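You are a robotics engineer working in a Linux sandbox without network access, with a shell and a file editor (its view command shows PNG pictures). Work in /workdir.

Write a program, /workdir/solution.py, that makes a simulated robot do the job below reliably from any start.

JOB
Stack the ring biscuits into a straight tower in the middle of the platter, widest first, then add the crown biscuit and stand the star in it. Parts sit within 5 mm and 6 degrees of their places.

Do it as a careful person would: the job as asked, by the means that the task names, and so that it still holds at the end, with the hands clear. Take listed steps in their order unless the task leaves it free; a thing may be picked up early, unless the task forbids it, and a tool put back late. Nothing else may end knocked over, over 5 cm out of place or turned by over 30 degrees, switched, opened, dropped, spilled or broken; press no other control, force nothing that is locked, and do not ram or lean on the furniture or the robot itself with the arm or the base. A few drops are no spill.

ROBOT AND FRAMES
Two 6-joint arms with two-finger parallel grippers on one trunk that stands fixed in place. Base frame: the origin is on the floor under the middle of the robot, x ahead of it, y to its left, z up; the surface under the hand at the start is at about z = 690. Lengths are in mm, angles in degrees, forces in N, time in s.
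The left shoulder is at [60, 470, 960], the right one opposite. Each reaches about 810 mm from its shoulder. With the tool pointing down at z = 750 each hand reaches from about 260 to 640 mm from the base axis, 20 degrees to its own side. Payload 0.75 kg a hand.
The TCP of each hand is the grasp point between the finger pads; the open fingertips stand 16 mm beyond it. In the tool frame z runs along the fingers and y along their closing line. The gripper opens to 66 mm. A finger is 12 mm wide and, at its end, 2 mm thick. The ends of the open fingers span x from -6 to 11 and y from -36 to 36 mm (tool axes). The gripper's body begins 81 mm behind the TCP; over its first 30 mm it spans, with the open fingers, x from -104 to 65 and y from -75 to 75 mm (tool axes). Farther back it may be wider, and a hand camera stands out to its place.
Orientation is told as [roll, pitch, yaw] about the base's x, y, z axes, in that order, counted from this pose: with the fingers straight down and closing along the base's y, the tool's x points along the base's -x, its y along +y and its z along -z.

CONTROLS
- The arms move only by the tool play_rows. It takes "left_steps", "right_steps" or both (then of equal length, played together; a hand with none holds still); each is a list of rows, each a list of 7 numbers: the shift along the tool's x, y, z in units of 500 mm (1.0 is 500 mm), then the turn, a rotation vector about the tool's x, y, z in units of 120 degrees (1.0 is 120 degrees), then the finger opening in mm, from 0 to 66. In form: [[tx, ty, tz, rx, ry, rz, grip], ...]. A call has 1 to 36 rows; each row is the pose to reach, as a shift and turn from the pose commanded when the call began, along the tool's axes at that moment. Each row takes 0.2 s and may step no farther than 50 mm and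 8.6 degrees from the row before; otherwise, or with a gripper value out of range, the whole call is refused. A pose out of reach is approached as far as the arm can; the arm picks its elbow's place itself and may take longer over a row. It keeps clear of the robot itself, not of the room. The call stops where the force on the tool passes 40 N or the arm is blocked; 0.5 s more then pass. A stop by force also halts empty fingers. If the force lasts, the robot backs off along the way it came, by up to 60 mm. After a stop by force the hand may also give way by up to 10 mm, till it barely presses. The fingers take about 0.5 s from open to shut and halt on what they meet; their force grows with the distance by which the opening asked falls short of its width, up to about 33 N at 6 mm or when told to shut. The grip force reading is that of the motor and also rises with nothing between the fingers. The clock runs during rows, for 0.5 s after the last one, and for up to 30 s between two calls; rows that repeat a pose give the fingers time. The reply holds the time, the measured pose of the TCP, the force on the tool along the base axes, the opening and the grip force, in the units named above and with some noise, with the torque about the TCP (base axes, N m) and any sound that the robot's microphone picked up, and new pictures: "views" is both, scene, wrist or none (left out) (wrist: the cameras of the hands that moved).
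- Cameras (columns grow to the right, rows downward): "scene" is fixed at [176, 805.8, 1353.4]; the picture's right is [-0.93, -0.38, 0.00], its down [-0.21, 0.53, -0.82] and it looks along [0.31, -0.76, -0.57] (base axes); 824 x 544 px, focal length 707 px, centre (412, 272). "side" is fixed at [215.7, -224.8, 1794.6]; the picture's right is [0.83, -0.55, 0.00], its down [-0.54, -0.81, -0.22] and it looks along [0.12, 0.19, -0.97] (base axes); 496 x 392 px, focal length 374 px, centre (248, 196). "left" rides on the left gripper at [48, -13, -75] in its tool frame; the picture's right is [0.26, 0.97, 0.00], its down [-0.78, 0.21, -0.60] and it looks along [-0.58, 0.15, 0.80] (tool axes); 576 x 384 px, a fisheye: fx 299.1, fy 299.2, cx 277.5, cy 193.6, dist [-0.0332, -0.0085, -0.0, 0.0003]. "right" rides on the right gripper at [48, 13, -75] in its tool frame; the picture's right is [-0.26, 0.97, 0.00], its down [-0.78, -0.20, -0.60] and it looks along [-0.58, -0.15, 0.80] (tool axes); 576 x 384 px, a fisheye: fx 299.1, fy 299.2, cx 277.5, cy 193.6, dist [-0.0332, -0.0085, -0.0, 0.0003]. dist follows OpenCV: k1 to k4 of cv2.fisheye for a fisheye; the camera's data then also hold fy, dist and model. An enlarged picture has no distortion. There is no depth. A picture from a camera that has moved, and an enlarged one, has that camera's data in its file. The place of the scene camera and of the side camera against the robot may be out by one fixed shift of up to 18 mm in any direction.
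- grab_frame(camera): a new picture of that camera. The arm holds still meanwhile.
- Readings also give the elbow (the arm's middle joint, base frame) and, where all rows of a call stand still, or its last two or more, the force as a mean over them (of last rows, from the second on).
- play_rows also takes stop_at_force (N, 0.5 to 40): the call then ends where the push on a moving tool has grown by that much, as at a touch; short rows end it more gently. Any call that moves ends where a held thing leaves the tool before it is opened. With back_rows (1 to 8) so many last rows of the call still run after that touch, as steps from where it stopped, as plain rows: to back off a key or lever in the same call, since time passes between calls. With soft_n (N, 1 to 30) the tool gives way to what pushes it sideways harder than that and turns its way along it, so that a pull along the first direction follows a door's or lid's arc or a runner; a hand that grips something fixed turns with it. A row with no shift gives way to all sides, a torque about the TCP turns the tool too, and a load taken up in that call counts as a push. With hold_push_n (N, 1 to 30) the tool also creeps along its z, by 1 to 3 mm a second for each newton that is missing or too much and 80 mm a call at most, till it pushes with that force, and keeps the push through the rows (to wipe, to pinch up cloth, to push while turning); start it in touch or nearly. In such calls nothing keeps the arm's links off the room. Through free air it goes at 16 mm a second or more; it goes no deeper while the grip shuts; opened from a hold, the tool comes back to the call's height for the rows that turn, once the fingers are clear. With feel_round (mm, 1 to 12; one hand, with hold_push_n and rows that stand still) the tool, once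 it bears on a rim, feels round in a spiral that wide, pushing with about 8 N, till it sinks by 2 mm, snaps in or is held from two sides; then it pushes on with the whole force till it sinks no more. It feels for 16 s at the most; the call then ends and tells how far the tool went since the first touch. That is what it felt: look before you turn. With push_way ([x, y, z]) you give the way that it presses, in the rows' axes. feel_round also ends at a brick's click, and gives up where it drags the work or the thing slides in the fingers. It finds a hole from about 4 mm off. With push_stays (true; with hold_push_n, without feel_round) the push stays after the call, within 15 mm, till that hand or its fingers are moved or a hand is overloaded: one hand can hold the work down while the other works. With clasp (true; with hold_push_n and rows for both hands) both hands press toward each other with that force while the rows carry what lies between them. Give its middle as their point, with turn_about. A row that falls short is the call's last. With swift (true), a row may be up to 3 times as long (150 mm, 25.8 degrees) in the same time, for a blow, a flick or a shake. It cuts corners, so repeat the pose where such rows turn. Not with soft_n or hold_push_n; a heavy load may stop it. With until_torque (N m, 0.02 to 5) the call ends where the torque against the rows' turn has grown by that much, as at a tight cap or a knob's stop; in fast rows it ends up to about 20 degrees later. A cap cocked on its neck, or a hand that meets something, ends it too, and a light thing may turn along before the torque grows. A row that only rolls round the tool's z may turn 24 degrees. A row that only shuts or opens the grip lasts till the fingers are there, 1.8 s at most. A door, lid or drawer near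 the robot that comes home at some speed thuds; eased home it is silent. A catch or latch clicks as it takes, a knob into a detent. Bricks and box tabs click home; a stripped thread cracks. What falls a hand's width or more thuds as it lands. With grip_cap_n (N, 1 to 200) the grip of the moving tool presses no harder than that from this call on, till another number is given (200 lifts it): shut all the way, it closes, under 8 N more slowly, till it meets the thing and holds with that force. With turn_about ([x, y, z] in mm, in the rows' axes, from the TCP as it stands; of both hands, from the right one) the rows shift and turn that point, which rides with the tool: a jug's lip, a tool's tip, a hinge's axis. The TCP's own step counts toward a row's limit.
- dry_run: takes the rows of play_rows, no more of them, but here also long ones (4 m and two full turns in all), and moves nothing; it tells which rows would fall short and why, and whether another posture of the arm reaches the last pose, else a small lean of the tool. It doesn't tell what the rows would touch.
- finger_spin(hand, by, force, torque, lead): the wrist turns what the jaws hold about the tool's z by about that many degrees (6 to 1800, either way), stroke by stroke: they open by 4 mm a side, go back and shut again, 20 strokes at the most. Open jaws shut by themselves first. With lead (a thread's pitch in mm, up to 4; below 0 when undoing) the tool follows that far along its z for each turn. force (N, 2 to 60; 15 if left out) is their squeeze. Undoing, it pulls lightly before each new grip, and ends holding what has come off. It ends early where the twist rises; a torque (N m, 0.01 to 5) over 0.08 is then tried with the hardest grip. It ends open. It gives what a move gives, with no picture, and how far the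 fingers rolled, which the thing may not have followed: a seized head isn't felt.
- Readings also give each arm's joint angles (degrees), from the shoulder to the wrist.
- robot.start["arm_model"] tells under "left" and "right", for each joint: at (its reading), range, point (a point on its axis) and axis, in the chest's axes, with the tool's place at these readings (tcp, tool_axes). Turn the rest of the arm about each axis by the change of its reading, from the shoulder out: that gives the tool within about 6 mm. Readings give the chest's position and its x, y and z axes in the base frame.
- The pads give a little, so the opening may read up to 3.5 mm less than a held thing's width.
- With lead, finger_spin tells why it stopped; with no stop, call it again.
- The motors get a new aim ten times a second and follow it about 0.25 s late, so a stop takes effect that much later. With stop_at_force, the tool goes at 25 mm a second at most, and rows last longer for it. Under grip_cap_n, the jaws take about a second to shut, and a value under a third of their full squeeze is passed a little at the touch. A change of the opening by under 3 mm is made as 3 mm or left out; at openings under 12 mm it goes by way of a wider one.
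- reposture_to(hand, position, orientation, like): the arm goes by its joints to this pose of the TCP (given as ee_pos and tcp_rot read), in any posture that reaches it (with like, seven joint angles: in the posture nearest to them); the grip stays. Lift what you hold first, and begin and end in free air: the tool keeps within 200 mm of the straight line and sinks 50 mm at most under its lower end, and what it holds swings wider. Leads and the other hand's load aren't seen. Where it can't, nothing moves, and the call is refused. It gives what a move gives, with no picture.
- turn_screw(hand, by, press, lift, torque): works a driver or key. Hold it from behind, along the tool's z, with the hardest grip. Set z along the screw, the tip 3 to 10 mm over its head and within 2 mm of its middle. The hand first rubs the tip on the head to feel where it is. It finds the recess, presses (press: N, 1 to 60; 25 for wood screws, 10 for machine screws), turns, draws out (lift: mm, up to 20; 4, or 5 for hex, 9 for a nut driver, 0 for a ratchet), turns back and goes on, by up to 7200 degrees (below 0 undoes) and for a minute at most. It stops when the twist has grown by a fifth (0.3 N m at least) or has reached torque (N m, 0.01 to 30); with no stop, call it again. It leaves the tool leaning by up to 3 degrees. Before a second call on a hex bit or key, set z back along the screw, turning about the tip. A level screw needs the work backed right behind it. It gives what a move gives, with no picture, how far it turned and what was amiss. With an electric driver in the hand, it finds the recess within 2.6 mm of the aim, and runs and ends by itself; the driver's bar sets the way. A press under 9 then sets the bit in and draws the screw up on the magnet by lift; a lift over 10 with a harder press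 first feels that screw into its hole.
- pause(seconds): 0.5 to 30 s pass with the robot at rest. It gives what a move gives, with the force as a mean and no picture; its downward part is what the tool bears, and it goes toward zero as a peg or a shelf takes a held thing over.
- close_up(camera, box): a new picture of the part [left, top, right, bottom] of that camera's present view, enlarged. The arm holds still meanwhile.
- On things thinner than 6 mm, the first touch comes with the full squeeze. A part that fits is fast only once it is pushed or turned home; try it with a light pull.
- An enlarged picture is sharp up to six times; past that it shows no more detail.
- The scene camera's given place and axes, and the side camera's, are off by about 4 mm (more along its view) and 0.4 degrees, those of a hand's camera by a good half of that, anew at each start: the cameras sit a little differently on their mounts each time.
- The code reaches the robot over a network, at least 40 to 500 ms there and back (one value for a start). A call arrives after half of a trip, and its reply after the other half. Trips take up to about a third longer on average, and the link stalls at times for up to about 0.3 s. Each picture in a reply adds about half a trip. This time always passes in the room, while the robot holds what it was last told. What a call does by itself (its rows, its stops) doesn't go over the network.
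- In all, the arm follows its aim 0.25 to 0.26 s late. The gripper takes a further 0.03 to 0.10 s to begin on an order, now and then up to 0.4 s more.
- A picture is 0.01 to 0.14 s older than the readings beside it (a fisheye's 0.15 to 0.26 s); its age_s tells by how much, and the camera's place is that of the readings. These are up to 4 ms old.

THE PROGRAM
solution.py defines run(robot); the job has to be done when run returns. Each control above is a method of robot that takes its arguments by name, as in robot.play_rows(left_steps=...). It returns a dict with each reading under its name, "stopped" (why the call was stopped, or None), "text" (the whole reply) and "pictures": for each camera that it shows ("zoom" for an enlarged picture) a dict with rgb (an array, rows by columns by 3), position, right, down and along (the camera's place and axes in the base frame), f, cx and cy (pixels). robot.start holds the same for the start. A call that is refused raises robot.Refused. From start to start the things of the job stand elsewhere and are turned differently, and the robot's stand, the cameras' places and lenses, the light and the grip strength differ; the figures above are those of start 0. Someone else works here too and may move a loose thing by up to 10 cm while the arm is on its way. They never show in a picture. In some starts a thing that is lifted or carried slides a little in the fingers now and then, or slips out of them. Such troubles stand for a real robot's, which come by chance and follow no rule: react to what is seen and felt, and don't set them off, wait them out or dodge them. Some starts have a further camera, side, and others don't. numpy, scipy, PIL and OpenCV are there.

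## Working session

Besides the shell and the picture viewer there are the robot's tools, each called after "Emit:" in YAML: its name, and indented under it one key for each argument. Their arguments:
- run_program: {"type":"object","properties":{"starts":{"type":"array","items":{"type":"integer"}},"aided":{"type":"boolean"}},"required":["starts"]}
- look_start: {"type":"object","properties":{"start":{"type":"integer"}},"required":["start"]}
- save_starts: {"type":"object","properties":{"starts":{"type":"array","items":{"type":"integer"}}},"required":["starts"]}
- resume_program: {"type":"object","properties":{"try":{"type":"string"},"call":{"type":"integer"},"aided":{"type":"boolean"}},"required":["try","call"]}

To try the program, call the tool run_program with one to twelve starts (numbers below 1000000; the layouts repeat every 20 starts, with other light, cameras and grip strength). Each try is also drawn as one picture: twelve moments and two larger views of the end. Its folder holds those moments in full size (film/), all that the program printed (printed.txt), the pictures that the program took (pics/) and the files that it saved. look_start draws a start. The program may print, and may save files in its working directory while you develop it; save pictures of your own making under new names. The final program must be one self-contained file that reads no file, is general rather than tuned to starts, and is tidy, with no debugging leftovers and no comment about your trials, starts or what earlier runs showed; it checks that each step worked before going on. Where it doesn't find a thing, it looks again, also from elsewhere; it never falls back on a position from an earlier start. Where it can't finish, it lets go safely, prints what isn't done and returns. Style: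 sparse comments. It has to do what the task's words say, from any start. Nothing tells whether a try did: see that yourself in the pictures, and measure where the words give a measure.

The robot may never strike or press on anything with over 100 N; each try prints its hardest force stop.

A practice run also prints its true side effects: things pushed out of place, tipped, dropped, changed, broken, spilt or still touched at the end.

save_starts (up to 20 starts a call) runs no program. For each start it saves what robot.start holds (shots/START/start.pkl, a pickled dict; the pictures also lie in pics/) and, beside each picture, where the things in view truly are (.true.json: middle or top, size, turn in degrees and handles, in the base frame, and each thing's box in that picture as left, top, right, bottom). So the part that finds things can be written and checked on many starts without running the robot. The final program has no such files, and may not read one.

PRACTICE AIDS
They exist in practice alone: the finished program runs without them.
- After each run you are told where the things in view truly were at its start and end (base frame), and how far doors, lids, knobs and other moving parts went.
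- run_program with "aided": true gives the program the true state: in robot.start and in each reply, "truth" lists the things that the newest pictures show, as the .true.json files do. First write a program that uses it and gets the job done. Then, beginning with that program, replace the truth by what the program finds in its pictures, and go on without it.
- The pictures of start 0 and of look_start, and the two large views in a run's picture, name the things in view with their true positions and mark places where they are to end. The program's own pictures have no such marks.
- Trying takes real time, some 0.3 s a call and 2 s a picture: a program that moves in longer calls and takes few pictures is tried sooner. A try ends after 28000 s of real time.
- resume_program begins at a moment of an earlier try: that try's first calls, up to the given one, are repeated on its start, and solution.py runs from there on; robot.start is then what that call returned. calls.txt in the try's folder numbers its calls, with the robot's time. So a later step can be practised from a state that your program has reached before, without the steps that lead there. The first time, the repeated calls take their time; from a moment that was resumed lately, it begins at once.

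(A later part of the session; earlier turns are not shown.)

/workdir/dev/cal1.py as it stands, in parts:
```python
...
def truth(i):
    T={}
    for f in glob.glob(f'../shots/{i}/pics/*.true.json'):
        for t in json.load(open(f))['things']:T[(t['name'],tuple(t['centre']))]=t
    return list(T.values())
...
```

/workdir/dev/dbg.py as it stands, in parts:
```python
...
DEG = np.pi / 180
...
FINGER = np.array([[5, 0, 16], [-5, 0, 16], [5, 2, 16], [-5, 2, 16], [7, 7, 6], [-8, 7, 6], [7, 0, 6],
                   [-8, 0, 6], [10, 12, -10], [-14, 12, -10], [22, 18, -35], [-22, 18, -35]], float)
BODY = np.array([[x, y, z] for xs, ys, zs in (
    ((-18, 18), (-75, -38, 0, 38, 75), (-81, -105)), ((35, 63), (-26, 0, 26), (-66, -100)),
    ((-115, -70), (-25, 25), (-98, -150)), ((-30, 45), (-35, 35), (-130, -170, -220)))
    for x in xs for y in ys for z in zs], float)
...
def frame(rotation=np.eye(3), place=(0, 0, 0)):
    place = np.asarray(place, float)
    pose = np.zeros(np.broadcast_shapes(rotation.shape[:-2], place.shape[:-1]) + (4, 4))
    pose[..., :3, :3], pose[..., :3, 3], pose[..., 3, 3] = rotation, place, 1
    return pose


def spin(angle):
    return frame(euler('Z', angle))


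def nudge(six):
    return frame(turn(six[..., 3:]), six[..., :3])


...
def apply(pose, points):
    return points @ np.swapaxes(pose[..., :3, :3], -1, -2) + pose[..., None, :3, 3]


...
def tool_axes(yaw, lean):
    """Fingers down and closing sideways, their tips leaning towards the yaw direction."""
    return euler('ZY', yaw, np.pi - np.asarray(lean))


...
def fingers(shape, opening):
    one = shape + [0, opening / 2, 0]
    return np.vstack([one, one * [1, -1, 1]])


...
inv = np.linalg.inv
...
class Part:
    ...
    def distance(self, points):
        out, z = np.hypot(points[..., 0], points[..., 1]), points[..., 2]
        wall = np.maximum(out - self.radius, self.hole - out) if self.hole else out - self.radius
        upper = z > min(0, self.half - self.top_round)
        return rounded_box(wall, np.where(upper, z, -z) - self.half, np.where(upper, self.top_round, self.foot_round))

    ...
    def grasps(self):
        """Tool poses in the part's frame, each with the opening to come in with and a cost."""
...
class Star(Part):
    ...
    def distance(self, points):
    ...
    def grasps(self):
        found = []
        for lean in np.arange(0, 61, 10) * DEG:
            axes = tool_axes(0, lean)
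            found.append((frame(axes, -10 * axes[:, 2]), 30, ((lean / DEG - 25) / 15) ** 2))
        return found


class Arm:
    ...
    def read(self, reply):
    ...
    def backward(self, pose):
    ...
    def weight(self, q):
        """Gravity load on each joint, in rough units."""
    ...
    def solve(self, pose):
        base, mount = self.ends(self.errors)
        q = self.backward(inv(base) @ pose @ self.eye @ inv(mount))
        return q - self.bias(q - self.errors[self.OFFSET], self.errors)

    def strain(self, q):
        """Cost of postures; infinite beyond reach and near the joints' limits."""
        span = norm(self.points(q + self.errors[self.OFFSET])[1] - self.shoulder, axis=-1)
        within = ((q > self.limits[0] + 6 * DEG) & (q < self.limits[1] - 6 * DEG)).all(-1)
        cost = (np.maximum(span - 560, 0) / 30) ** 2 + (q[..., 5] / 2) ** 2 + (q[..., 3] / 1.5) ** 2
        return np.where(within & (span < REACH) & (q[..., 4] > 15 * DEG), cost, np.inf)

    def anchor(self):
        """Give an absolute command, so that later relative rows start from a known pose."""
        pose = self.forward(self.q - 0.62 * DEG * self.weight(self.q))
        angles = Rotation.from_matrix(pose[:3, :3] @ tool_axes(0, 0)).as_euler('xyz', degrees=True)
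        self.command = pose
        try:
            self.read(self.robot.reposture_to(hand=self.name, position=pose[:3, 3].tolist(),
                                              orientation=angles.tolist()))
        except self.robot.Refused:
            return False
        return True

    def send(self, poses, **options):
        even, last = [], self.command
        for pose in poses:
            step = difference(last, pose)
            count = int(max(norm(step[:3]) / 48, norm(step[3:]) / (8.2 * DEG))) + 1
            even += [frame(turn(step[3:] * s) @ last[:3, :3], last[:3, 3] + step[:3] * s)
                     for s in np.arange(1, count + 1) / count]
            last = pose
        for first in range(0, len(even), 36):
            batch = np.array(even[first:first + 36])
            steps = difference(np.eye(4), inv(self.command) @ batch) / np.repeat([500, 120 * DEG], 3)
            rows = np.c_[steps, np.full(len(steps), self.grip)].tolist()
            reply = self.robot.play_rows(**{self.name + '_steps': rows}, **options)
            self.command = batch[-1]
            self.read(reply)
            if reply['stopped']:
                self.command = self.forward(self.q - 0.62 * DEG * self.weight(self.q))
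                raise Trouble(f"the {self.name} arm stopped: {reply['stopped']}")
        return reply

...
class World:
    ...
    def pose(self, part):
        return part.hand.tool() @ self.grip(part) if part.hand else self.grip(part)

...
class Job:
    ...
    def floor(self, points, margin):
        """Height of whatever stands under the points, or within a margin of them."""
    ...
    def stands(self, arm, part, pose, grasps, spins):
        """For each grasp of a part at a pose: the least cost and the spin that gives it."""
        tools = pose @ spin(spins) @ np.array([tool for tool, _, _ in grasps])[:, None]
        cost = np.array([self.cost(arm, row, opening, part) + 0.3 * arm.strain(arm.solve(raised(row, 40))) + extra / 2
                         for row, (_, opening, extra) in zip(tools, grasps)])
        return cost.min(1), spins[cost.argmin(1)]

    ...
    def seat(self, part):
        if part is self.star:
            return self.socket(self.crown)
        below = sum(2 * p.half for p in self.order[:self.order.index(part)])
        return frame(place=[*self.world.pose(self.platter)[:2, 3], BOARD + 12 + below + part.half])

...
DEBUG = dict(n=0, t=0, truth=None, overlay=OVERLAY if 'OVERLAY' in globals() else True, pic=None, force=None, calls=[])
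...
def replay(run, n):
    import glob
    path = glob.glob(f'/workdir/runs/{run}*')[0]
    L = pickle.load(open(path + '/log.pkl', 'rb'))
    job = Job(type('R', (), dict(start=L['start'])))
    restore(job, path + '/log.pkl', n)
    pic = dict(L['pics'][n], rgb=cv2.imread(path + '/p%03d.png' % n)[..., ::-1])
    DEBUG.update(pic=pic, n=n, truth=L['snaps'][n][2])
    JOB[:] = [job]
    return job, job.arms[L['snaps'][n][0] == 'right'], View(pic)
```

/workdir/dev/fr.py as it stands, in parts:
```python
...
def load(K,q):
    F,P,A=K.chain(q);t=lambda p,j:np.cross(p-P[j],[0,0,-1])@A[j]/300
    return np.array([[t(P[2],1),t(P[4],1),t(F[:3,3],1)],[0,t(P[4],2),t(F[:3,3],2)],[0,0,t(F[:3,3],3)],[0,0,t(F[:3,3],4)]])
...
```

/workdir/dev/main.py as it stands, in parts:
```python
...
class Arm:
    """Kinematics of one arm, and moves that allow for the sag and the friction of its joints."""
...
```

View /workdir/runs/013_start2/film.png

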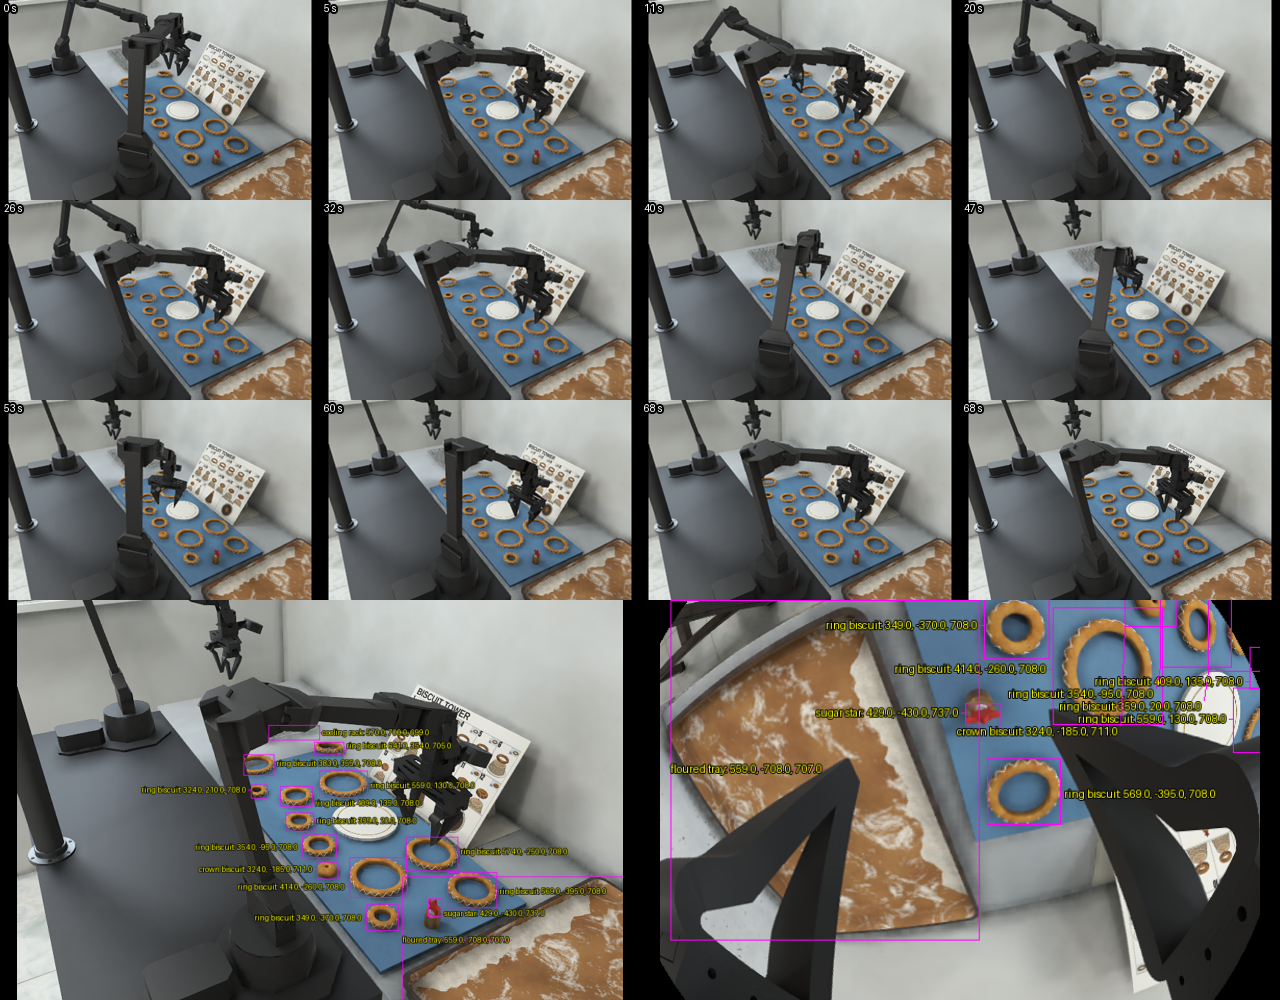

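```bash
cd /workdir/dev; cat > t1.py <<'E'
from dbg import *
DEBUG['overlay']=False
job,arm,view=replay('013_start2',37)
job.board=np.array([[266,-482],[646,356.]])
W=job.world
p=W.biscuits[0]
print(job.seat(p), W.pose(W.platter))
g=p.grasps()
for a in job.arms:
    print(a.name, a.errors[:6]/DEG, a.errors[9:21])
    print(job.stands(a,p,W.pose(p),g,p.SPINS)[0])
    print(job.stands(a,p,job.seat(p),g,p.SPINS)[0])
a=job.arms[0]
tool=g[14][0]
poses=job.seat(p)@spin(p.SPINS)@tool
print(a.strain(a.solve(poses)))
body=apply(poses,BODY)
print((body[...,2]-job.floor(body,18)).min(-1))
tips=apply(poses,fingers(FINGER,g[14][1]))
print(W.platter.distance(apply(inv(W.pose(W.platter)),tips)).min(-1))
E
python t1.py
```

```text
[[  1.    0.    0.  507.5]
 [  0.    1.    0.  -63.6]
 [  0.    0.    1.  720.5]
 [  0.    0.    0.    1. ]] [[  1.   -0.    0.  507.5]
 [  0.    1.   -0.  -63.6]
 [ -0.    0.    1.  708.1]
 [  0.    0.    0.    1. ]]
left [ 0.7 -0.2  0.6 -2.6 -1.2 -2. ] [-1.3 -1.3  0.9  0.  -0.   0.   1.2  1.   0.5 -0.  -0.  -0. ]
[2.  2.1 1.5 1.6 1.2 1.3 0.8 0.9 0.6 0.6 0.3 0.4 0.1 0.1 0.  0.  0.1 0.1 0.2 0.2 0.4 0.4 0.6 0.8 1.2 1.8]
[inf inf inf inf inf inf inf inf inf inf inf inf inf inf inf inf inf inf inf inf inf inf inf inf inf inf]
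right [ 0.4 -0.1 -0.3 -1.2 -2.  -0.7] [-9.7 -1.5 -3.3 -0.   0.   0.   0.2  0.9  2.7 -0.  -0.  -0. ]
[inf inf inf inf inf inf inf inf inf inf inf inf inf inf inf inf inf inf inf inf inf inf inf inf inf inf]
[3.2 3.2 2.8 2.8 2.5 2.4 2.2 2.2 1.9 1.9 1.7 1.6 1.4 1.4 1.3 1.2 1.3 1.2 1.4 1.3 1.6 1.5 1.8 1.8 2.2 2.1]
[inf inf inf inf inf inf inf inf inf inf inf inf inf inf inf inf inf inf inf inf inf inf inf inf inf inf inf inf inf inf inf inf inf inf inf inf]
[73.  73.  73.  73.  73.  73.  73.  73.  73.  73.  73.  73.  72.2 72.2 73.  73.  73.  73.  73.  73.  73.  73.  73.  72.4 72.4 72.4 73.  73.  73.  73.  73.  73.  73.  73.  73.  73. ]
[2.5 2.5 2.5 2.5 2.5 2.5 2.5 2.5 2.5 2.5 2.5 2.5 2.5 2.5 2.5 2.5 2.5 2.4 2.4 2.4 2.4 2.4 2.4 2.4 2.4 2.4 2.4 2.4 2.4 2.4 2.4 2.4 2.4 2.4 2.4 2.4]
```

```bash
cd /workdir; grep -n -B12 TROUBLE runs/013_start4/dbg.txt | cut -c1-200 | head -90; grep -A14 "survey done" runs/013_start4/dbg.txt; grep "PLAN ring 10" runs/013_start4/dbg.txt
```

```text
80-[ 60    98s]     ring 1 known [400.3 -64.9 720.2] tilt 0.3 ('true', [409.0, -61.0, 720.0], 0, [714.0, 727.0])
81-[ 60    98s] PLAN ring 2 0.0 right lean 5 aside -55 open 29 spin 30 to [400.4 -64.6 733.5]
82-[ 61   104s]   travel left [350. 450. 980.] [-1.5  0.   0.1 -0.3 -0.4  0.6]
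83-[ 62   108s]   travel right [ 329.5 -311.5  781. ] [-1.3 -0.4 -0.9 -0.3  0.4  0. ]
84-[ 63   108s]   look right cam [0.7 0.4 0.5 0.1 0.  0. ] + [] - [] [] 
85-[ 63   108s]   watch ring 2 [326.7  97.7  72.2] [ 302.6 -263.3  708.4] [0.  0.2] true ([314.0, -260.0, 708.0], 0, -50.0)
86-[ 64   110s]   glide right [ 2.5 -0.2  0.6  0.2  0.  -0.6] [-1.9 -1.1  1.8]
87-[ 65   110s]   look right cam [-0.4 -0.1 -0.8 -0.   0.2  0. ] + [] - [] [] 
88-[ 65   110s]   watch ring 2 [247.3  97.1  61.1] [ 302.8 -263.7  708.4] [0.1 0.2] true ([314.0, -260.0, 708.0], 0, -50.0)
89-[ 68   114s]   settle right [ 0.8  0.2  0.5  0.2 -0.1 -0.1] [-3.1 -1.7  2.2]
90-[ 69   116s]   glide right [ 0.2 -0.  -0.7  0.1  0.1 -0.3] [-2.3 -1.6  3.1]
91-[ 75   122s]   settle right [-1.3 -1.7 -0.6 -0.2  0.  -0.1] [1.5 0.1 0.9]
92:[ 75   122s] TROUBLE the fingers did not get round ring 2
--
219-[187   294s]     ring 5 known [399.8 -64.9 772.3] tilt 0.4 ('true', [409.0, -60.0, 772.0], 0, [766.0, 779.0])
220-[187   294s] PLAN ring 6 0.4 left lean 20 aside 39 open 30 spin -10 to [400.4 -64.6 785.5]
221-[188   299s]   travel right [ 350. -450.  980.] [-2.4  0.4  0.4  0.1  0.2 -0. ]
222-[189   302s]   travel left [541.6 348.2 781.3] [-0.2 -0.2  3.5  0.2 -0.  -0. ]
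223-[190   302s]   look left cam [ 0.  -0.  -0.2  0.   0.   0. ] + [] - [] [] 
224-[190   302s]   watch ring 6 [175.9  97.9  72.2] [538.4 309.1 708.4] [ 0.  -0.2] true ([544.0, 315.0, 708.0], 0, 160.0)
225-[191   305s]   glide left [-0.7  0.1  0.8 -0.1 -0.1  0.2] [-4.9  0.9  3. ]
226-[192   305s]   look left cam [ 0.   0.   0.1  0.1 -0.  -0. ] + [] - [] [] 
227-[192   305s]   watch ring 6 [208.   98.4  88.9] [538.3 309.  708.4] [ 0.  -0.1] true ([544.0, 315.0, 708.0], 0, 160.0)
228-[193   306s]   settle left [-0.6  0.3 -0.1  0.  -0.1  0.1] [-3.8  1.1  2.3]
229-[194   308s]   glide left [ 0.3  1.3  1.1  0.5 -0.1 -0.3] [-5.2  1.1  2. ]
230-[200   314s]   settle left [-1.6 -0.  -1.3 -0.1  0.2 -0.3] [ 0.9 -0.7  0.9]
231:[200   314s] TROUBLE the fingers did not get round ring 6
232-[201   317s]   glide left [-0.3  0.1 -1.9  0.3  0.6 -0.4] [ 3.9 -1.2 -3.5]
233-[202   318s] PLAN ring 6 0.4 left lean 20 aside 39 open 30 spin -10 to [400.4 -64.6 785.5]
234-[203   319s]   travel left [541.2 348.  781.2] [ 0.8  0.8  1.   0.2 -0.2 -0.1]
235-[204   319s]   look left cam [-0.  -0.  -0.1 -0.   0.   0. ] + [] - [] [] 
236-[204   319s]   watch ring 6 [177.6  98.   72.2] [538.3 309.2 708.4] [ 0.  -0.2] true ([544.0, 315.0, 708.0], 0, 160.0)
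237-[205   322s]   glide left [ 2.6 -0.4 -0.   0.2  0.1 -0.1] [-4.4  1.4  2. ]
238-[206   322s]   look left cam [ 0.  0.  0.  0. -0. -0.] + [] - [] [] 
239-[206   322s]   watch ring 6 [211.3  98.2  88.9] [538.8 309.2 708.4] [ 0.  -0.1] true ([544.0, 315.0, 708.0], 0, 160.0)
240-[208   324s]   settle left [-0.2 -0.1  0.3 -0.2  0.   0.1] [ 5.7 -1.9 -4.2]
241-[209   327s]   glide left [ 1.3  0.6  0.7  0.2 -0.3 -0.5] [-5.2  1.9  2.4]
242-[215   332s]   settle left [ 1.7 -1.2  1.6 -0.1 -0.1 -0.2] [-1.4 -0.4 -3.1]
243:[215   332s] TROUBLE the fingers did not get round ring 6
--
274-[247   378s] PLACED ring 6
275-[247   378s]     ring 6 known [399.7 -63.7 785.4] tilt 0.0 ('true', [409.0, -60.0, 785.0], 0, [779.0, 792.0])
276-[247   378s] PLAN ring 7 0.6 left lean 15 aside 35 open 30 spin -60 to [400.4 -64.6 798.5]
277-[248   382s]   travel left [331.3 151.6 781. ] [ 0.1 -0.2  1.  -0.  -0.1  0.2]
278-[249   382s]   look left cam [-0.4  0.6  0.1 -0.   0.2  0.2] + [] - [] [] 
279-[249   382s]   watch ring 7 [259.3  97.2  83.3] [302.  132.4 708.2] [ 0.1 -0. ] true ([309.0, 135.0, 708.0], 0, 150.0)
280-[250   385s]   glide left [ 0.1  1.7 -1.6  0.2  0.   0.2] [-3.2  3.6  2.3]
281-[251   385s]   look left cam [-0.2  0.2 -0.1  0.1  0.  -0.1] + [] - [] [] 
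282-[251   385s]   watch ring 7 [210.3  96.4  88.9] [301.8 132.4 708.2] [ 0.1 -0. ] true ([309.0, 135.0, 708.0], 0, 150.0)
283-[254   388s]   settle left [-0.9 -0.8 -0.2  0.1  0.1 -0.1] [ 1.6 -2.8 -3.3]
284-[255   390s]   glide left [ 0.6 -0.2 -0.5  0.4  0.3 -0.2] [-4.   2.   3.6]
285-[261   396s]   settle left [ 1.1 -1.3  1.6 -0.4 -0.1  0.2] [ 0.1 -1.7 -3.8]
286:[261   396s] TROUBLE the fingers did not get round ring 7
[ 37    61s] survey done board [ 156. -484.  542.  356.]
[ 37    61s]     platter known [400.4 -64.6 708.1] tilt 0.0 ('true', [409.0, -60.0, 708.0], 0, [702.0, 714.0])
[ 37    61s]     ring 1 known [452.  125.3 708.3] tilt 0.1 ('true', [459.0, 130.0, 708.0], 0, [702.0, 715.0])
[ 37    61s]     ring 2 known [ 302.6 -263.2  708.4] tilt 0.3 ('true', [314.0, -260.0, 708.0], 0, [702.0, 715.0])
[ 37    61s]     ring 3 known [ 462.6 -255.3  708.4] tilt 0.2 ('true', [474.0, -250.0, 708.0], 0, [702.0, 715.0])
[ 37    61s]     ring 4 known [381.4 295.8 708.5] tilt 0.1 ('true', [387.0, 300.0, 708.0], 0, [702.0, 715.0])
[ 37    61s]     ring 5 known [ 455.7 -400.   708.4] tilt 0.1 ('true', [469.0, -395.0, 708.0], 0, [702.0, 715.0])
[ 37    61s]     ring 6 known [538.3 309.4 708.4] tilt 0.1 ('true', [544.0, 315.0, 708.0], 0, [702.0, 715.0])
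[ 37    61s]     ring 7 known [302.2 131.7 708.3] tilt 0.1 ('true', [309.0, 135.0, 708.0], 0, [702.0, 715.0])
[ 37    61s]     ring 8 known [244.7 -97.8 708.3] tilt 0.0 ('true', [254.0, -95.0, 708.0], 0, [702.0, 715.0])
[ 37    61s]     ring 9 known [251.1  17.6 708.5] tilt 0.0 ('true', [259.0, 20.0, 708.0], 0, [702.0, 715.0])
[ 37    61s]     ring 10 UNKNOWN [0. 0. 0.] tilt 0.0 ('true', [249.0, -370.0, 708.0], 0, [702.0, 715.0])
[ 37    61s]     ring 11 known [ 234.8 -376.1  708.5] tilt 0.1 ('true', [224.0, 210.0, 708.0], 0, [702.0, 715.0])
[ 37    61s]     crown known [ 213.6 -187.3  711. ] tilt 0.0 ('true', [224.0, -185.0, 711.0], 0, [702.0, 720.0])
[ 37    61s]     star known [ 315.3 -433.   750. ] tilt 0.1 ('true', [329.0, -430.0, 737.0], 0, [706.0, 769.0])
[338   515s] PLAN ring 10 inf
[338   515s] PLAN ring 10 inf
[338   515s] PLAN ring 10 inf
[338   515s] PLAN ring 10 inf
[338   515s] PLAN ring 10 inf
[338   515s] PLAN ring 10 inf
[338   515s] PLAN ring 10 inf
```

```bash
cd /workdir/dev; cat > t2.py <<'E'
from main import *
import pickle,json
np.set_printoptions(precision=1,suppress=True,linewidth=200)
from cal1 import truth
for i in range(20):
    S=pickle.load(open(f'../shots/{i}/start.pkl','rb'))
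    R=type('R',(),dict(start=S))
    a=[Arm(R,n) for n in ('left','right')]
    T=truth(i)
    pl=[t for t in T if 'platter' in t['name']] if isinstance(T,list) else None
    print(i,a[0].shoulder,a[1].shoulder,a[0].links,S['chest position'],pl and pl[0]['centre'] if pl else T.keys())
E
python t2.py 2>&1 | tail -22; cat cal1.py | head -30
```

```text
0 [ 60.1 469.9 959.8] [  60.1 -470.1  959.8] [305.87 299.95 199.75] [0.1, -0.1, 959.8] [509.0, -10.0, 708.0]
1 [ 60.1 469.9 959.9] [  60.1 -470.1  959.9] [305.91 300.   199.74] [0.1, -0.1, 959.9] [459.0, 40.0, 708.0]
2 [ 60.1 470.1 960.1] [  60.1 -469.9  960.1] [305.83 300.06 199.76] [0.1, 0.1, 960.1] [509.0, -60.0, 708.0]
3 [ 60.2 470.1 959.8] [  60.2 -469.9  959.8] [305.9  299.98 199.75] [0.2, 0.1, 959.8] [559.0, -10.0, 708.0]
4 [ 60.  470.1 960.1] [  60.  -469.9  960.1] [305.86 299.94 199.77] [-0.0, 0.1, 960.1] [409.0, -60.0, 708.0]
5 [ 60.1 469.9 960.2] [  60.1 -470.1  960.2] [305.89 299.99 199.75] [0.1, -0.1, 960.2] [409.0, 40.0, 708.0]
6 [ 60.1 469.9 959.9] [  60.1 -470.1  959.9] [305.85 299.95 199.76] [0.1, -0.1, 959.9] [459.0, -60.0, 708.0]
7 [ 60.  469.9 960. ] [  60.  -470.1  960. ] [305.85 300.01 199.75] [-0.0, -0.1, 960.0] [459.0, -10.0, 708.0]
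8 [ 60.  469.9 960.2] [  60.  -470.1  960.2] [305.87 300.03 199.76] [0.0, -0.1, 960.2] [559.0, -10.0, 708.0]
9 [ 59.9 470.  960.1] [  59.9 -470.   960.1] [305.83 300.03 199.75] [-0.1, 0.0, 960.1] [459.0, -60.0, 708.0]
10 [ 60.1 469.8 959.9] [  60.1 -470.2  959.9] [305.92 299.98 199.74] [0.1, -0.2, 959.9] [459.0, 40.0, 708.0]
11 [ 60.1 470.1 960. ] [  60.1 -469.9  960. ] [305.84 299.94 199.83] [0.1, 0.1, 960.0] [459.0, 90.0, 708.0]
12 [ 60. 470. 960.] [  60. -470.  960.] [305.87 299.93 199.75] [0.0, -0.0, 960.0] [559.0, 90.0, 708.0]
13 [ 60.  469.9 960.2] [  60.  -470.1  960.2] [305.86 300.   199.75] [-0.0, -0.1, 960.2] [459.0, 40.0, 708.0]
14 [ 60.  469.9 959.9] [  60.  -470.1  959.9] [305.85 300.07 199.75] [0.0, -0.1, 959.9] [459.0, 90.0, 708.0]
15 [ 60.1 470.  960.1] [  60.1 -470.   960.1] [305.86 299.99 199.75] [0.1, 0.0, 960.1] [509.0, -10.0, 708.0]
16 [ 60.2 470.1 960.1] [  60.2 -469.9  960.1] [305.84 300.06 199.74] [0.2, 0.1, 960.1] [559.0, 40.0, 708.0]
17 [ 60.1 469.9 959.9] [  60.1 -470.1  959.9] [305.9  299.93 199.75] [0.1, -0.1, 959.9] [459.0, 40.0, 708.0]
18 [ 59.9 470.  960.1] [  59.9 -470.   960.1] [305.84 300.08 199.74] [-0.1, -0.0, 960.1] [509.0, 90.0, 708.0]
19 [ 60.1 469.9 959.8] [  60.1 -470.1  959.8] [305.88 299.99 199.75] [0.1, -0.1, 959.8] [459.0, 40.0, 708.0]
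from vis0 import *
import json,glob,sys
from scipy.optimize import least_squares
from scipy.sparse import lil_matrix
np.set_printoptions(precision=2,suppress=True,linewidth=200)
def truth(i):
    T={}
    for f in glob.glob(f'../shots/{i}/pics/*.true.json'):
        for t in json.load(open(f))['things']:T[(t['name'],tuple(t['centre']))]=t
    return list(T.values())
def ringcore(Rm,w=8,r=5.5,H=6.5): return np.array([[Rm+a*(w-r),b*(H-r),r] for a in(-1,1) for b in(-1,1)])
def plat(R=85,r=3): return np.array([[R-r,6-r,r],[R-r,r-6,r]])
def evalall(v,T,objs,gate=40):
    N=len(v.d)+len(v.dw);D=np.vstack([v.d,v.dw])@T[:3,:3].T;white=np.arange(N)>=len(v.d)
    G=np.full(N,1e3);U=np.zeros((N,3));Tt=np.ones(N)*100;K=np.full(N,-1);PP=np.zeros((N,3))
    for k,(c,core,isw) in enumerate(objs):
        o=T[:3,3]-c;t=-D@o;m=np.where((white==isw)&(t>0)&(o@o-t*t<(core[:,0].max()+gate)**2))[0]
        if not len(m):continue
        g,P,u,t=gap(o,D[m],core);b=g<G[m];j=m[b];G[j]=g[b];U[j]=u[b];Tt[j]=t[b];K[j]=k;PP[j]=P[b]
    return G/Tt*v.f[0],U,Tt,K,D,PP
def fitcam(v,T,objs,sc=(20,12,8,5,3,2,1.5,1,1,1)):
    T=T.copy()
    for s in sc:
      for _ in range(2):
        e,U,t,K,D,_=evalall(v,T,objs);w=1/(1+(e/s)**2)**2*(K>=0)
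        J=np.c_[U,np.cross(D*t[:,None],U)]*(v.f[0]/t)[:,None]
        x=-np.linalg.solve(J.T@(J*w[:,None])+np.diag([.01]*3+[100]*3)*s*s,J.T@(w*e))
        T[:3,3]+=x[:3];T[:3,:3]=rv(x[3:])@T[:3,:3]
    e,U,t,K,D,P=evalall(v,T,objs)
    return T,e,K,t,P,np.linalg.inv(J.T@(J*w[:,None])+1e-6*np.eye(6))
```

```bash
cd /workdir/dev; cat > t3.py <<'E'
from dbg import *
import sys
run,a,b,name=sys.argv[1],int(sys.argv[2]),int(sys.argv[3]),sys.argv[4]
import glob
L=pickle.load(open(glob.glob(f'/workdir/runs/{run}*')[0]+'/log.pkl','rb'))
R=type('R',(),dict(start=L['start']))
arm=Arm(R,name)
np.set_printoptions(precision=2,suppress=True,linewidth=200)
cmd=None
for n,(f,kw,r) in enumerate(L['calls'],1):
    if f=='reposture_to' and kw['hand']==name:
        cmd=frame(Rotation.from_euler('xyz',kw['orientation'],degrees=True).as_matrix()@tool_axes(0,0),kw['position'])
    if f=='play_rows' and name+'_steps' in kw:
        row=np.array(kw[name+'_steps'][-1][:6])*np.repeat([500,120*DEG],3)
        cmd=cmd@nudge(row)
        q0=arm.q
        arm.read(r)
        if a<=n<=b:
            qc=arm.backward(cmd)
            print(n,len(kw[name+'_steps']),'dcmd',(qc-lastc)/DEG,'dq',(arm.q-q0)/DEG,'q-cmd-sag',(arm.q-qc-0.62*DEG*arm.weight(arm.q))/DEG)
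        lastc=arm.backward(cmd)
E
python t3.py 013_start4 60 80 right;  python t3.py 013_start4 189 215 left
```

```text
62 13 dcmd [ 26.95  26.    15.65  -1.4  -45.24  -2.76] dq [ 26.15  25.11  15.52  -1.2  -45.    -2.73] q-cmd-sag [-0.17 -0.33 -0.66 -0.09  0.44  0.41]
64 9 dcmd [-0.83  8.61 -0.79 -0.53 -8.79  1.08] dq [-0.48  8.54 -0.21 -0.05 -8.79  0.34] q-cmd-sag [ 0.18 -0.44 -0.01  0.39  0.44 -0.33]
66 2 dcmd [ 0.64  0.01  0.95 -0.25 -0.28 -0.07] dq [ 0.04  0.03  0.6  -0.84 -0.5   0.48] q-cmd-sag [-0.42 -0.41 -0.36 -0.2   0.22  0.21]
67 2 dcmd [ 0.15 -1.17 -0.76  0.45  0.3  -0.6 ] dq [ 0.45 -0.26  0.02  0.02  0.18 -0.19] q-cmd-sag [-0.13  0.5   0.41 -0.63  0.1   0.62]
68 2 dcmd [-0.7   1.17 -0.26  0.37 -0.2  -0.25] dq [-0.38  0.14 -0.31  0.79 -0.12 -0.71] q-cmd-sag [ 0.19 -0.54  0.37 -0.21  0.19  0.16]
69 8 dcmd [ 0.49  2.62 -0.25 -0.72 -2.21  1.08] dq [ 0.01  2.8  -0.33 -0.2  -2.3   0.5 ] q-cmd-sag [-0.28 -0.36  0.31  0.32  0.1  -0.41]
70 2 dcmd [ 0.1  -1.06  0.79 -0.23  0.11  0.08] dq [ 0.16 -0.05  0.21 -1.1  -0.01  1.11] q-cmd-sag [-0.22  0.65 -0.27 -0.55 -0.02  0.62]
71 2 dcmd [-0.5  -0.09 -0.75  0.44  0.14 -0.6 ] dq [-0.04 -0.11 -0.21  0.92  0.1  -1.27] q-cmd-sag [ 0.24  0.63  0.26 -0.07 -0.05 -0.05]
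72 2 dcmd [-0.02  0.    0.63 -0.12  0.01  0.6 ] dq [-0.03 -0.02  0.02  0.34  0.31  0.04] q-cmd-sag [ 0.23  0.61 -0.34  0.39  0.25 -0.61]
73 2 dcmd [-0.    0.    0.09 -0.32 -0.19  0.25] dq [-0.18  0.01 -0.    0.13 -0.01 -0.06] q-cmd-sag [ 0.05  0.62 -0.43  0.85  0.44 -0.93]
74 2 dcmd [ 0.46  0.    0.09 -0.32 -0.29  0.19] dq [ 0.19 -0.03  0.05 -1.88 -0.67  1.7 ] q-cmd-sag [-0.22  0.58 -0.47 -0.71  0.05  0.58]
75 2 dcmd [-0.01  1.05  0.    0.59  0.48 -0.81] dq [-0.04  0.02  0.34  0.55  0.17 -0.73] q-cmd-sag [-0.26 -0.44 -0.13 -0.75 -0.25  0.66]
76 11 dcmd [-0.   -8.82  0.85  0.45  7.16 -0.45] dq [ 0.11 -7.72  0.73  1.13  7.2  -0.87] q-cmd-sag [-0.15  0.68 -0.32 -0.07 -0.21  0.24]
78 5 dcmd [ 0.01 -3.64 -1.29  0.41  4.   -0.59] dq [ 0.05 -3.9  -0.73  0.22  4.37 -0.29] q-cmd-sag [-0.11  0.43  0.2  -0.26  0.16  0.55]
80 9 dcmd [-0.42  9.73  0.02 -0.69 -8.82  0.3 ] dq [-0.18  8.79 -0.03 -0.41 -8.57 -0.32] q-cmd-sag [ 0.13 -0.54  0.23  0.01  0.41 -0.06]
189 14 dcmd [-11.87  43.84 -17.04   4.17 -46.94  -4.27] dq [-11.29  42.82 -16.15   4.36 -46.28  -4.54] q-cmd-sag [ 0.25 -0.7   0.08  0.22  0.44  0.01]
191 9 dcmd [ 0.66  6.3  -0.18  0.96 -6.11 -1.09] dq [ 0.08  6.39  0.17  0.71 -6.8  -1.08] q-cmd-sag [-0.33 -0.62  0.47 -0.03 -0.25  0.01]
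193 2 dcmd [ 0.01  0.29 -0.21 -0.38 -0.1   0.74] dq [-0.    0.31 -0.11  0.03 -0.1   0.12] q-cmd-sag [-0.34 -0.6   0.57  0.37 -0.26 -0.61]
194 8 dcmd [-0.    1.94 -0.52  0.51 -1.41 -0.12] dq [ 0.02  1.82 -0.57  1.1  -1.09 -0.6 ] q-cmd-sag [-0.32 -0.73  0.52  0.95  0.05 -1.08]
195 2 dcmd [-0.    0.09 -0.   -0.39 -0.11 -0.  ] dq [-0.01  0.16 -0.28 -0.7   0.21  0.1 ] q-cmd-sag [-0.33 -0.66  0.24  0.64  0.38 -0.98]
196 2 dcmd [ 0.   -0.02  1.3  -0.22 -0.32  0.19] dq [ 0.01  0.03  0.67 -0.61 -0.69  0.59] q-cmd-sag [-0.32 -0.6  -0.38  0.25  0.   -0.59]
197 2 dcmd [ 0.   -1.54 -1.3   0.37  0.51 -0.89] dq [ 0.05 -0.79 -0.1  -0.49  0.89  0.51] q-cmd-sag [-0.27  0.15  0.81 -0.6   0.39  0.81]
198 2 dcmd [-0.66  1.54 -0.24  0.32 -0.27 -0.32] dq [-0.02  0.36 -0.09  0.95 -0.9  -1.04] q-cmd-sag [ 0.36 -1.04  0.96  0.03 -0.25  0.08]
199 2 dcmd [-0.08  0.3  -0.16 -0.42 -0.05  1.04] dq [-0.2   0.4  -0.27 -0.25  0.13  0.44] q-cmd-sag [ 0.24 -0.95  0.85  0.2  -0.07 -0.51]
200 2 dcmd [ 0.74 -0.01  1.39  0.32  0.14 -0.1 ] dq [ 0.2   0.03  0.31 -0.52  0.01  0.79] q-cmd-sag [-0.3  -0.9  -0.21 -0.65 -0.19  0.38]
201 11 dcmd [ 0.02 -7.11  0.75 -1.71  4.92  1.83] dq [ 0.01 -5.27  0.28 -0.92  5.59  1.38] q-cmd-sag [-0.31  0.94 -0.72  0.15  0.47 -0.07]
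203 5 dcmd [-0.61 -2.89 -0.08  0.7   2.58 -1.05] dq [ 0.01 -3.16  0.16  0.6   2.08 -0.91] q-cmd-sag [ 0.31  0.68 -0.51  0.06 -0.04  0.07]
205 9 dcmd [-0.02  7.97 -1.64  0.89 -5.73 -1.05] dq [-0.03  6.71 -1.12  0.71 -5.3  -0.88] q-cmd-sag [ 0.31 -0.6   0.05 -0.12  0.39  0.24]
207 2 dcmd [ 0.64 -1.5   1.23 -0.56 -0.3   0.11] dq [ 0.01 -0.1   0.69 -0.68 -0.55  0.13] q-cmd-sag [-0.33  0.81 -0.48 -0.25  0.14  0.26]
208 2 dcmd [ 0.07 -0.04 -0.02  0.33 -0.07  0.  ] dq [ 0.1  -0.12  0.05 -0.09 -0.15  0.29] q-cmd-sag [-0.31  0.73 -0.41 -0.68  0.06  0.55]
209 8 dcmd [-0.68  3.41 -1.45  0.66 -1.48 -0.36] dq [-0.    1.92 -0.45  1.19 -1.66 -0.41] q-cmd-sag [ 0.37 -0.77  0.59 -0.15 -0.13  0.5 ]
210 2 dcmd [-0.08  0.02  1.12 -0.33  0.07 -0.19] dq [ 0.01  0.06  0.17 -0.73  0.07 -0.02] q-cmd-sag [ 0.45 -0.73 -0.35 -0.54 -0.12  0.67]
211 2 dcmd [-0.11 -0.02 -1.1   0.14  0.1  -0.28] dq [-0.32 -0.04 -0.23  0.11  0.22 -0.59] q-cmd-sag [ 0.24 -0.76  0.52 -0.57 -0.01  0.36]
212 2 dcmd [ 0.81  0.    0.99  0.23 -0.05  0.95] dq [ 0.08  0.1   0.09  0.91 -0.02  0.12] q-cmd-sag [-0.49 -0.66 -0.37  0.11  0.02 -0.48]
213 2 dcmd [ 0.13 -1.48 -0.   -0.26 -0.1   0.2 ] dq [ 0.26 -0.03  0.18  0.22 -0.31  0.11] q-cmd-sag [-0.36  0.79 -0.18  0.58 -0.19 -0.56]
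214 2 dcmd [-0.74 -0.03 -0.91 -0.32  0.08  0.06] dq [-0.3  -0.02 -0.21 -0.29  0.24  0.1 ] q-cmd-sag [ 0.08  0.8   0.51  0.62 -0.04 -0.53]
215 2 dcmd [ 0.67 -0.02  0.02 -0.32  0.01  0.  ] dq [ 0.16 -0.05 -0.38 -0.89  0.37  0.42] q-cmd-sag [-0.43  0.76  0.1   0.05  0.33 -0.11]
```

```bash
cd /workdir/dev; cat >> t3.py <<'E'
if len(sys.argv)>5:
  for n,(f,kw,r) in enumerate(L['calls'],1):
    if a<=n<=b and name+'_ee_pos' in r: print(n,f,r['time'],r[name+'_joint angles'],r[name+'_ee_pos'],r[name+'_tcp_rot'],r[name+'_wrist_force'],r[name+'_ft_torque'])
E
python t3.py 013_start4 64 76 right 1 | tail -13; python t3.py 013_start3 60 100 right | head -30
```

```text
76 11 dcmd [-0.   -8.82  0.85  0.45  7.16 -0.45] dq [ 0.11 -7.72  0.73  1.13  7.2  -0.87] q-cmd-sag [-0.15  0.68 -0.32 -0.07 -0.21  0.24]
64 play_rows 110.5 [29.8, 25.3, 0.0, 129.7, -0.8, 19.0, -1.1] [346.2, -306.8, 735.0] [-0.4, -5.9, 31.6] [-1.9, -1.1, 1.8] [-0.02, 0.05, -0.01]
66 play_rows 111.8 [29.9, 25.4, 0.0, 130.3, -1.6, 18.5, -0.6] [343.7, -309.2, 733.6] [-0.7, -5.8, 32.0] [1.1, 0.5, 0.6] [-0.02, 0.09, -0.03]
67 play_rows 112.8 [30.3, 25.1, 0.0, 130.3, -1.6, 18.7, -0.8] [342.6, -306.8, 734.9] [-0.7, -5.9, 32.6] [-0.2, -0.9, -2.9] [0.0, 0.03, -0.03]
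68 play_rows 113.7 [29.9, 25.2, 0.0, 130.0, -0.8, 18.6, -1.5] [345.3, -306.7, 734.8] [-0.5, -6.2, 32.2] [-3.1, -1.7, 2.2] [0.02, -0.03, -0.04]
69 play_rows 115.9 [29.9, 28.0, 0.0, 129.7, -1.0, 16.3, -1.0] [344.8, -307.0, 720.4] [-0.5, -6.0, 31.9] [-2.3, -1.6, 3.1] [-0.02, 0.09, 0.01]
70 play_rows 116.9 [30.1, 28.0, 0.0, 129.9, -2.1, 16.3, 0.1] [343.6, -307.9, 720.3] [-0.8, -5.9, 32.0] [3.5, 1.0, -3.8] [-0.04, 0.09, 0.01]
71 play_rows 117.9 [30.1, 27.9, 0.0, 129.7, -1.2, 16.4, -1.2] [344.9, -306.4, 721.4] [-0.6, -6.1, 32.3] [-1.1, 0.4, -3.0] [0.05, -0.08, -0.01]
72 play_rows 118.8 [30.1, 27.9, 0.0, 129.7, -0.8, 16.7, -1.1] [343.8, -307.0, 721.4] [-0.4, -5.8, 32.0] [1.4, 1.3, -3.6] [0.02, -0.07, 0.12]
73 play_rows 119.8 [29.9, 27.9, 0.0, 129.7, -0.7, 16.7, -1.2] [344.2, -307.7, 721.3] [-0.4, -5.8, 31.7] [0.5, 1.9, -3.8] [0.01, -0.06, 0.04]
74 play_rows 120.8 [30.0, 27.8, 0.0, 129.7, -2.6, 16.0, 0.5] [346.3, -307.1, 721.6] [-0.9, -6.4, 32.0] [1.8, 0.8, -2.6] [-0.02, 0.02, -0.01]
75 play_rows 121.8 [30.0, 27.9, 0.0, 130.1, -2.0, 16.2, -0.2] [343.2, -308.7, 720.7] [-0.8, -5.9, 32.2] [1.5, 0.1, 0.9] [-0.02, 0.02, -0.02]
76 play_rows 124.5 [30.1, 20.1, 0.0, 130.8, -0.9, 23.4, -1.1] [341.3, -308.2, 760.0] [-0.6, -5.7, 32.0] [2.6, 1.0, -4.4] [0.06, -0.06, 0.03]
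62 17 dcmd [ 14.82  44.98 -17.56  43.31 -39.28 -89.54] dq [ 14.07  44.26 -16.67  42.73 -39.42 -88.47] q-cmd-sag [-0.23 -0.77  0.34 -0.71 -0.09  0.99]
64 9 dcmd [-0.69  6.12 -0.32  6.2  -4.01 -7.07] dq [-0.24  6.33 -0.52  6.51 -4.01 -7.98] q-cmd-sag [ 0.22 -0.58  0.19 -0.4  -0.09  0.08]
66 2 dcmd [ 0.57 -1.27  0.88  0.28  0.08 -0.25] dq [ 0.   -0.01  0.19  0.38  0.4  -0.01] q-cmd-sag [-0.35  0.68 -0.5  -0.3   0.22  0.31]
67 8 dcmd [ 0.13  3.17 -1.22  1.83 -0.96 -2.29] dq [ 0.04  1.83 -0.56  1.72 -0.98 -2.09] q-cmd-sag [-0.43 -0.67  0.18 -0.4   0.2   0.51]
68 3 dcmd [-0.  0. -0. -0.  0.  0.] dq [ 0.2   0.16 -0.14 -0.13 -0.41 -0.32] q-cmd-sag [-0.24 -0.5   0.04 -0.54 -0.22  0.19]
69 14 dcmd [ 0.2  -6.1   1.48 -5.56  2.25  6.09] dq [ 0.22 -4.77  1.18 -5.48  2.34  6.03] q-cmd-sag [-0.21  0.84 -0.29 -0.46 -0.13  0.13]
71 15 dcmd [ 19.62  20.27 -45.2  -50.36   6.82  95.77] dq [ 19.52  19.16 -44.64 -49.63   7.01  94.98] q-cmd-sag [-0.31 -0.58  0.11  0.27 -0.02 -0.67]
73 7 dcmd [-0.66  2.74 -1.   -0.27 -1.65  0.23] dq [-0.18  2.76 -1.14 -0.28 -1.07  0.13] q-cmd-sag [ 0.18 -0.56 -0.02  0.27  0.57 -0.77]
75 4 dcmd [ 0.67  0.53 -0.18 -0.29 -0.53  0.21] dq [ 0.07  0.43 -0.11 -0.11 -0.6   0.26] q-cmd-sag [-0.42 -0.67  0.05  0.45  0.49 -0.72]
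76 2 dcmd [ 0.02  0.15 -0.02 -0.19 -0.17  0.22] dq [ 0.01  0.22 -0.07 -0.01 -0.09  0.11] q-cmd-sag [-0.43 -0.6  -0.    0.63  0.57 -0.83]
77 3 dcmd [ 0. -0.  0.  0. -0.  0.] dq [ 0.21  0.   -0.02 -0.68 -0.02  0.62] q-cmd-sag [-0.22 -0.6  -0.02 -0.05  0.56 -0.21]
78 11 dcmd [ 0.27 -5.09  0.96  0.65  3.56 -1.05] dq [ 0.27 -3.49  0.91  0.78  2.91 -0.82] q-cmd-sag [-0.22  1.   -0.08  0.08 -0.09  0.02]
79 7 dcmd [ 4.71 -7.99  8.71  3.9   8.83 -6.05] dq [ 4.67 -8.01  8.1   3.51  8.61 -5.52] q-cmd-sag [-0.26  1.04 -0.68 -0.31 -0.25  0.55]
81 9 dcmd [-14.04  -2.9   13.3   -0.16 -20.86  -0.32] dq [-13.62  -3.04  13.37   0.09 -20.28  -1.2 ] q-cmd-sag [ 0.16  0.96 -0.56 -0.07  0.26 -0.34]
83 9 dcmd [-0.08  6.94 -1.05  0.1  -4.62  0.94] dq [-0.13  5.21 -0.26  0.82 -4.81  0.63] q-cmd-sag [ 0.1  -0.77  0.25  0.65  0.08 -0.65]
85 2 dcmd [ 0.63  0.26 -0.25 -0.76  0.64 -0.98] dq [ 0.26  0.38 -0.37 -1.4   0.68  0.1 ] q-cmd-sag [-0.27 -0.65  0.13  0.    0.13  0.43]
86 2 dcmd [-0.55 -1.64  0.56  0.8  -0.35 -0.26] dq [-0.08  0.01  0.09  1.19 -0.61 -0.92] q-cmd-sag [ 0.2   1.   -0.34  0.39 -0.13 -0.24]
87 2 dcmd [-0.05 -0.09 -0.53 -0.48  0.16  1.13] dq [ 0.   -0.23  0.02 -1.2   0.03  1.52] q-cmd-sag [ 0.25  0.86  0.2  -0.32 -0.26  0.15]
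88 9 dcmd [-0.11  3.37 -0.61  0.12 -1.02 -0.77] dq [-0.07  1.72 -0.39  0.17 -0.89 -0.42] q-cmd-sag [ 0.29 -0.78  0.43 -0.27 -0.13  0.5 ]
89 2 dcmd [-0.    0.08 -0.11  0.24  0.18 -0.24] dq [-0.01  0.03 -0.03  0.   -0.01 -0.01] q-cmd-sag [ 0.28 -0.83  0.51 -0.51 -0.32  0.73]
90 2 dcmd [ 0.    0.07 -0.12  0.37  0.11 -0.36] dq [-0.01  0.15 -0.09  0.64 -0.02 -0.57] q-cmd-sag [ 0.27 -0.75  0.54 -0.24 -0.44  0.52]
91 2 dcmd [ 0.   -1.71 -0.05 -0.45  0.12  1.09] dq [-0.01  0.04 -0.4  -0.32  0.59  0.29] q-cmd-sag [ 0.27  1.    0.18 -0.11  0.02 -0.28]
92 3 dcmd [-0. -0. -0.  0.  0. -0.] dq [-0.02 -0.23 -0.09  0.4   0.12  0.11] q-cmd-sag [ 0.25  0.76  0.09  0.3   0.14 -0.17]
93 14 dcmd [-0.02 -4.54  1.45  0.46  3.59  0.07] dq [-0.12 -4.51  1.32  0.67  3.19 -0.14] q-cmd-sag [ 0.15  0.8  -0.06  0.51 -0.26 -0.38]
95 14 dcmd [ 14.93   7.63 -19.71  11.64  14.09 -22.43] dq [ 14.53   6.22 -19.42  11.05  14.71 -21.96] q-cmd-sag [-0.24 -0.71  0.16 -0.08  0.37  0.09]
97 7 dcmd [ 0.08  2.22  0.65 -0.22 -2.76  0.78] dq [ 0.07  2.18  0.31 -0.03 -2.99  0.2 ] q-cmd-sag [-0.25 -0.75 -0.16  0.11  0.13 -0.49]
99 4 dcmd [ 0.03  0.65 -0.75 -0.19 -0.31  0.19] dq [-0.01  0.68 -0.63 -0.    0.28  0.08] q-cmd-sag [-0.29 -0.73 -0.05  0.3   0.73 -0.6 ]
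100 2 dcmd [-0.    0.09  0.38 -0.15 -0.33  0.12] dq [ 0.04  0.07  0.02 -0.38 -0.68  0.2 ] q-cmd-sag [-0.24 -0.75 -0.4   0.07  0.37 -0.51]
```

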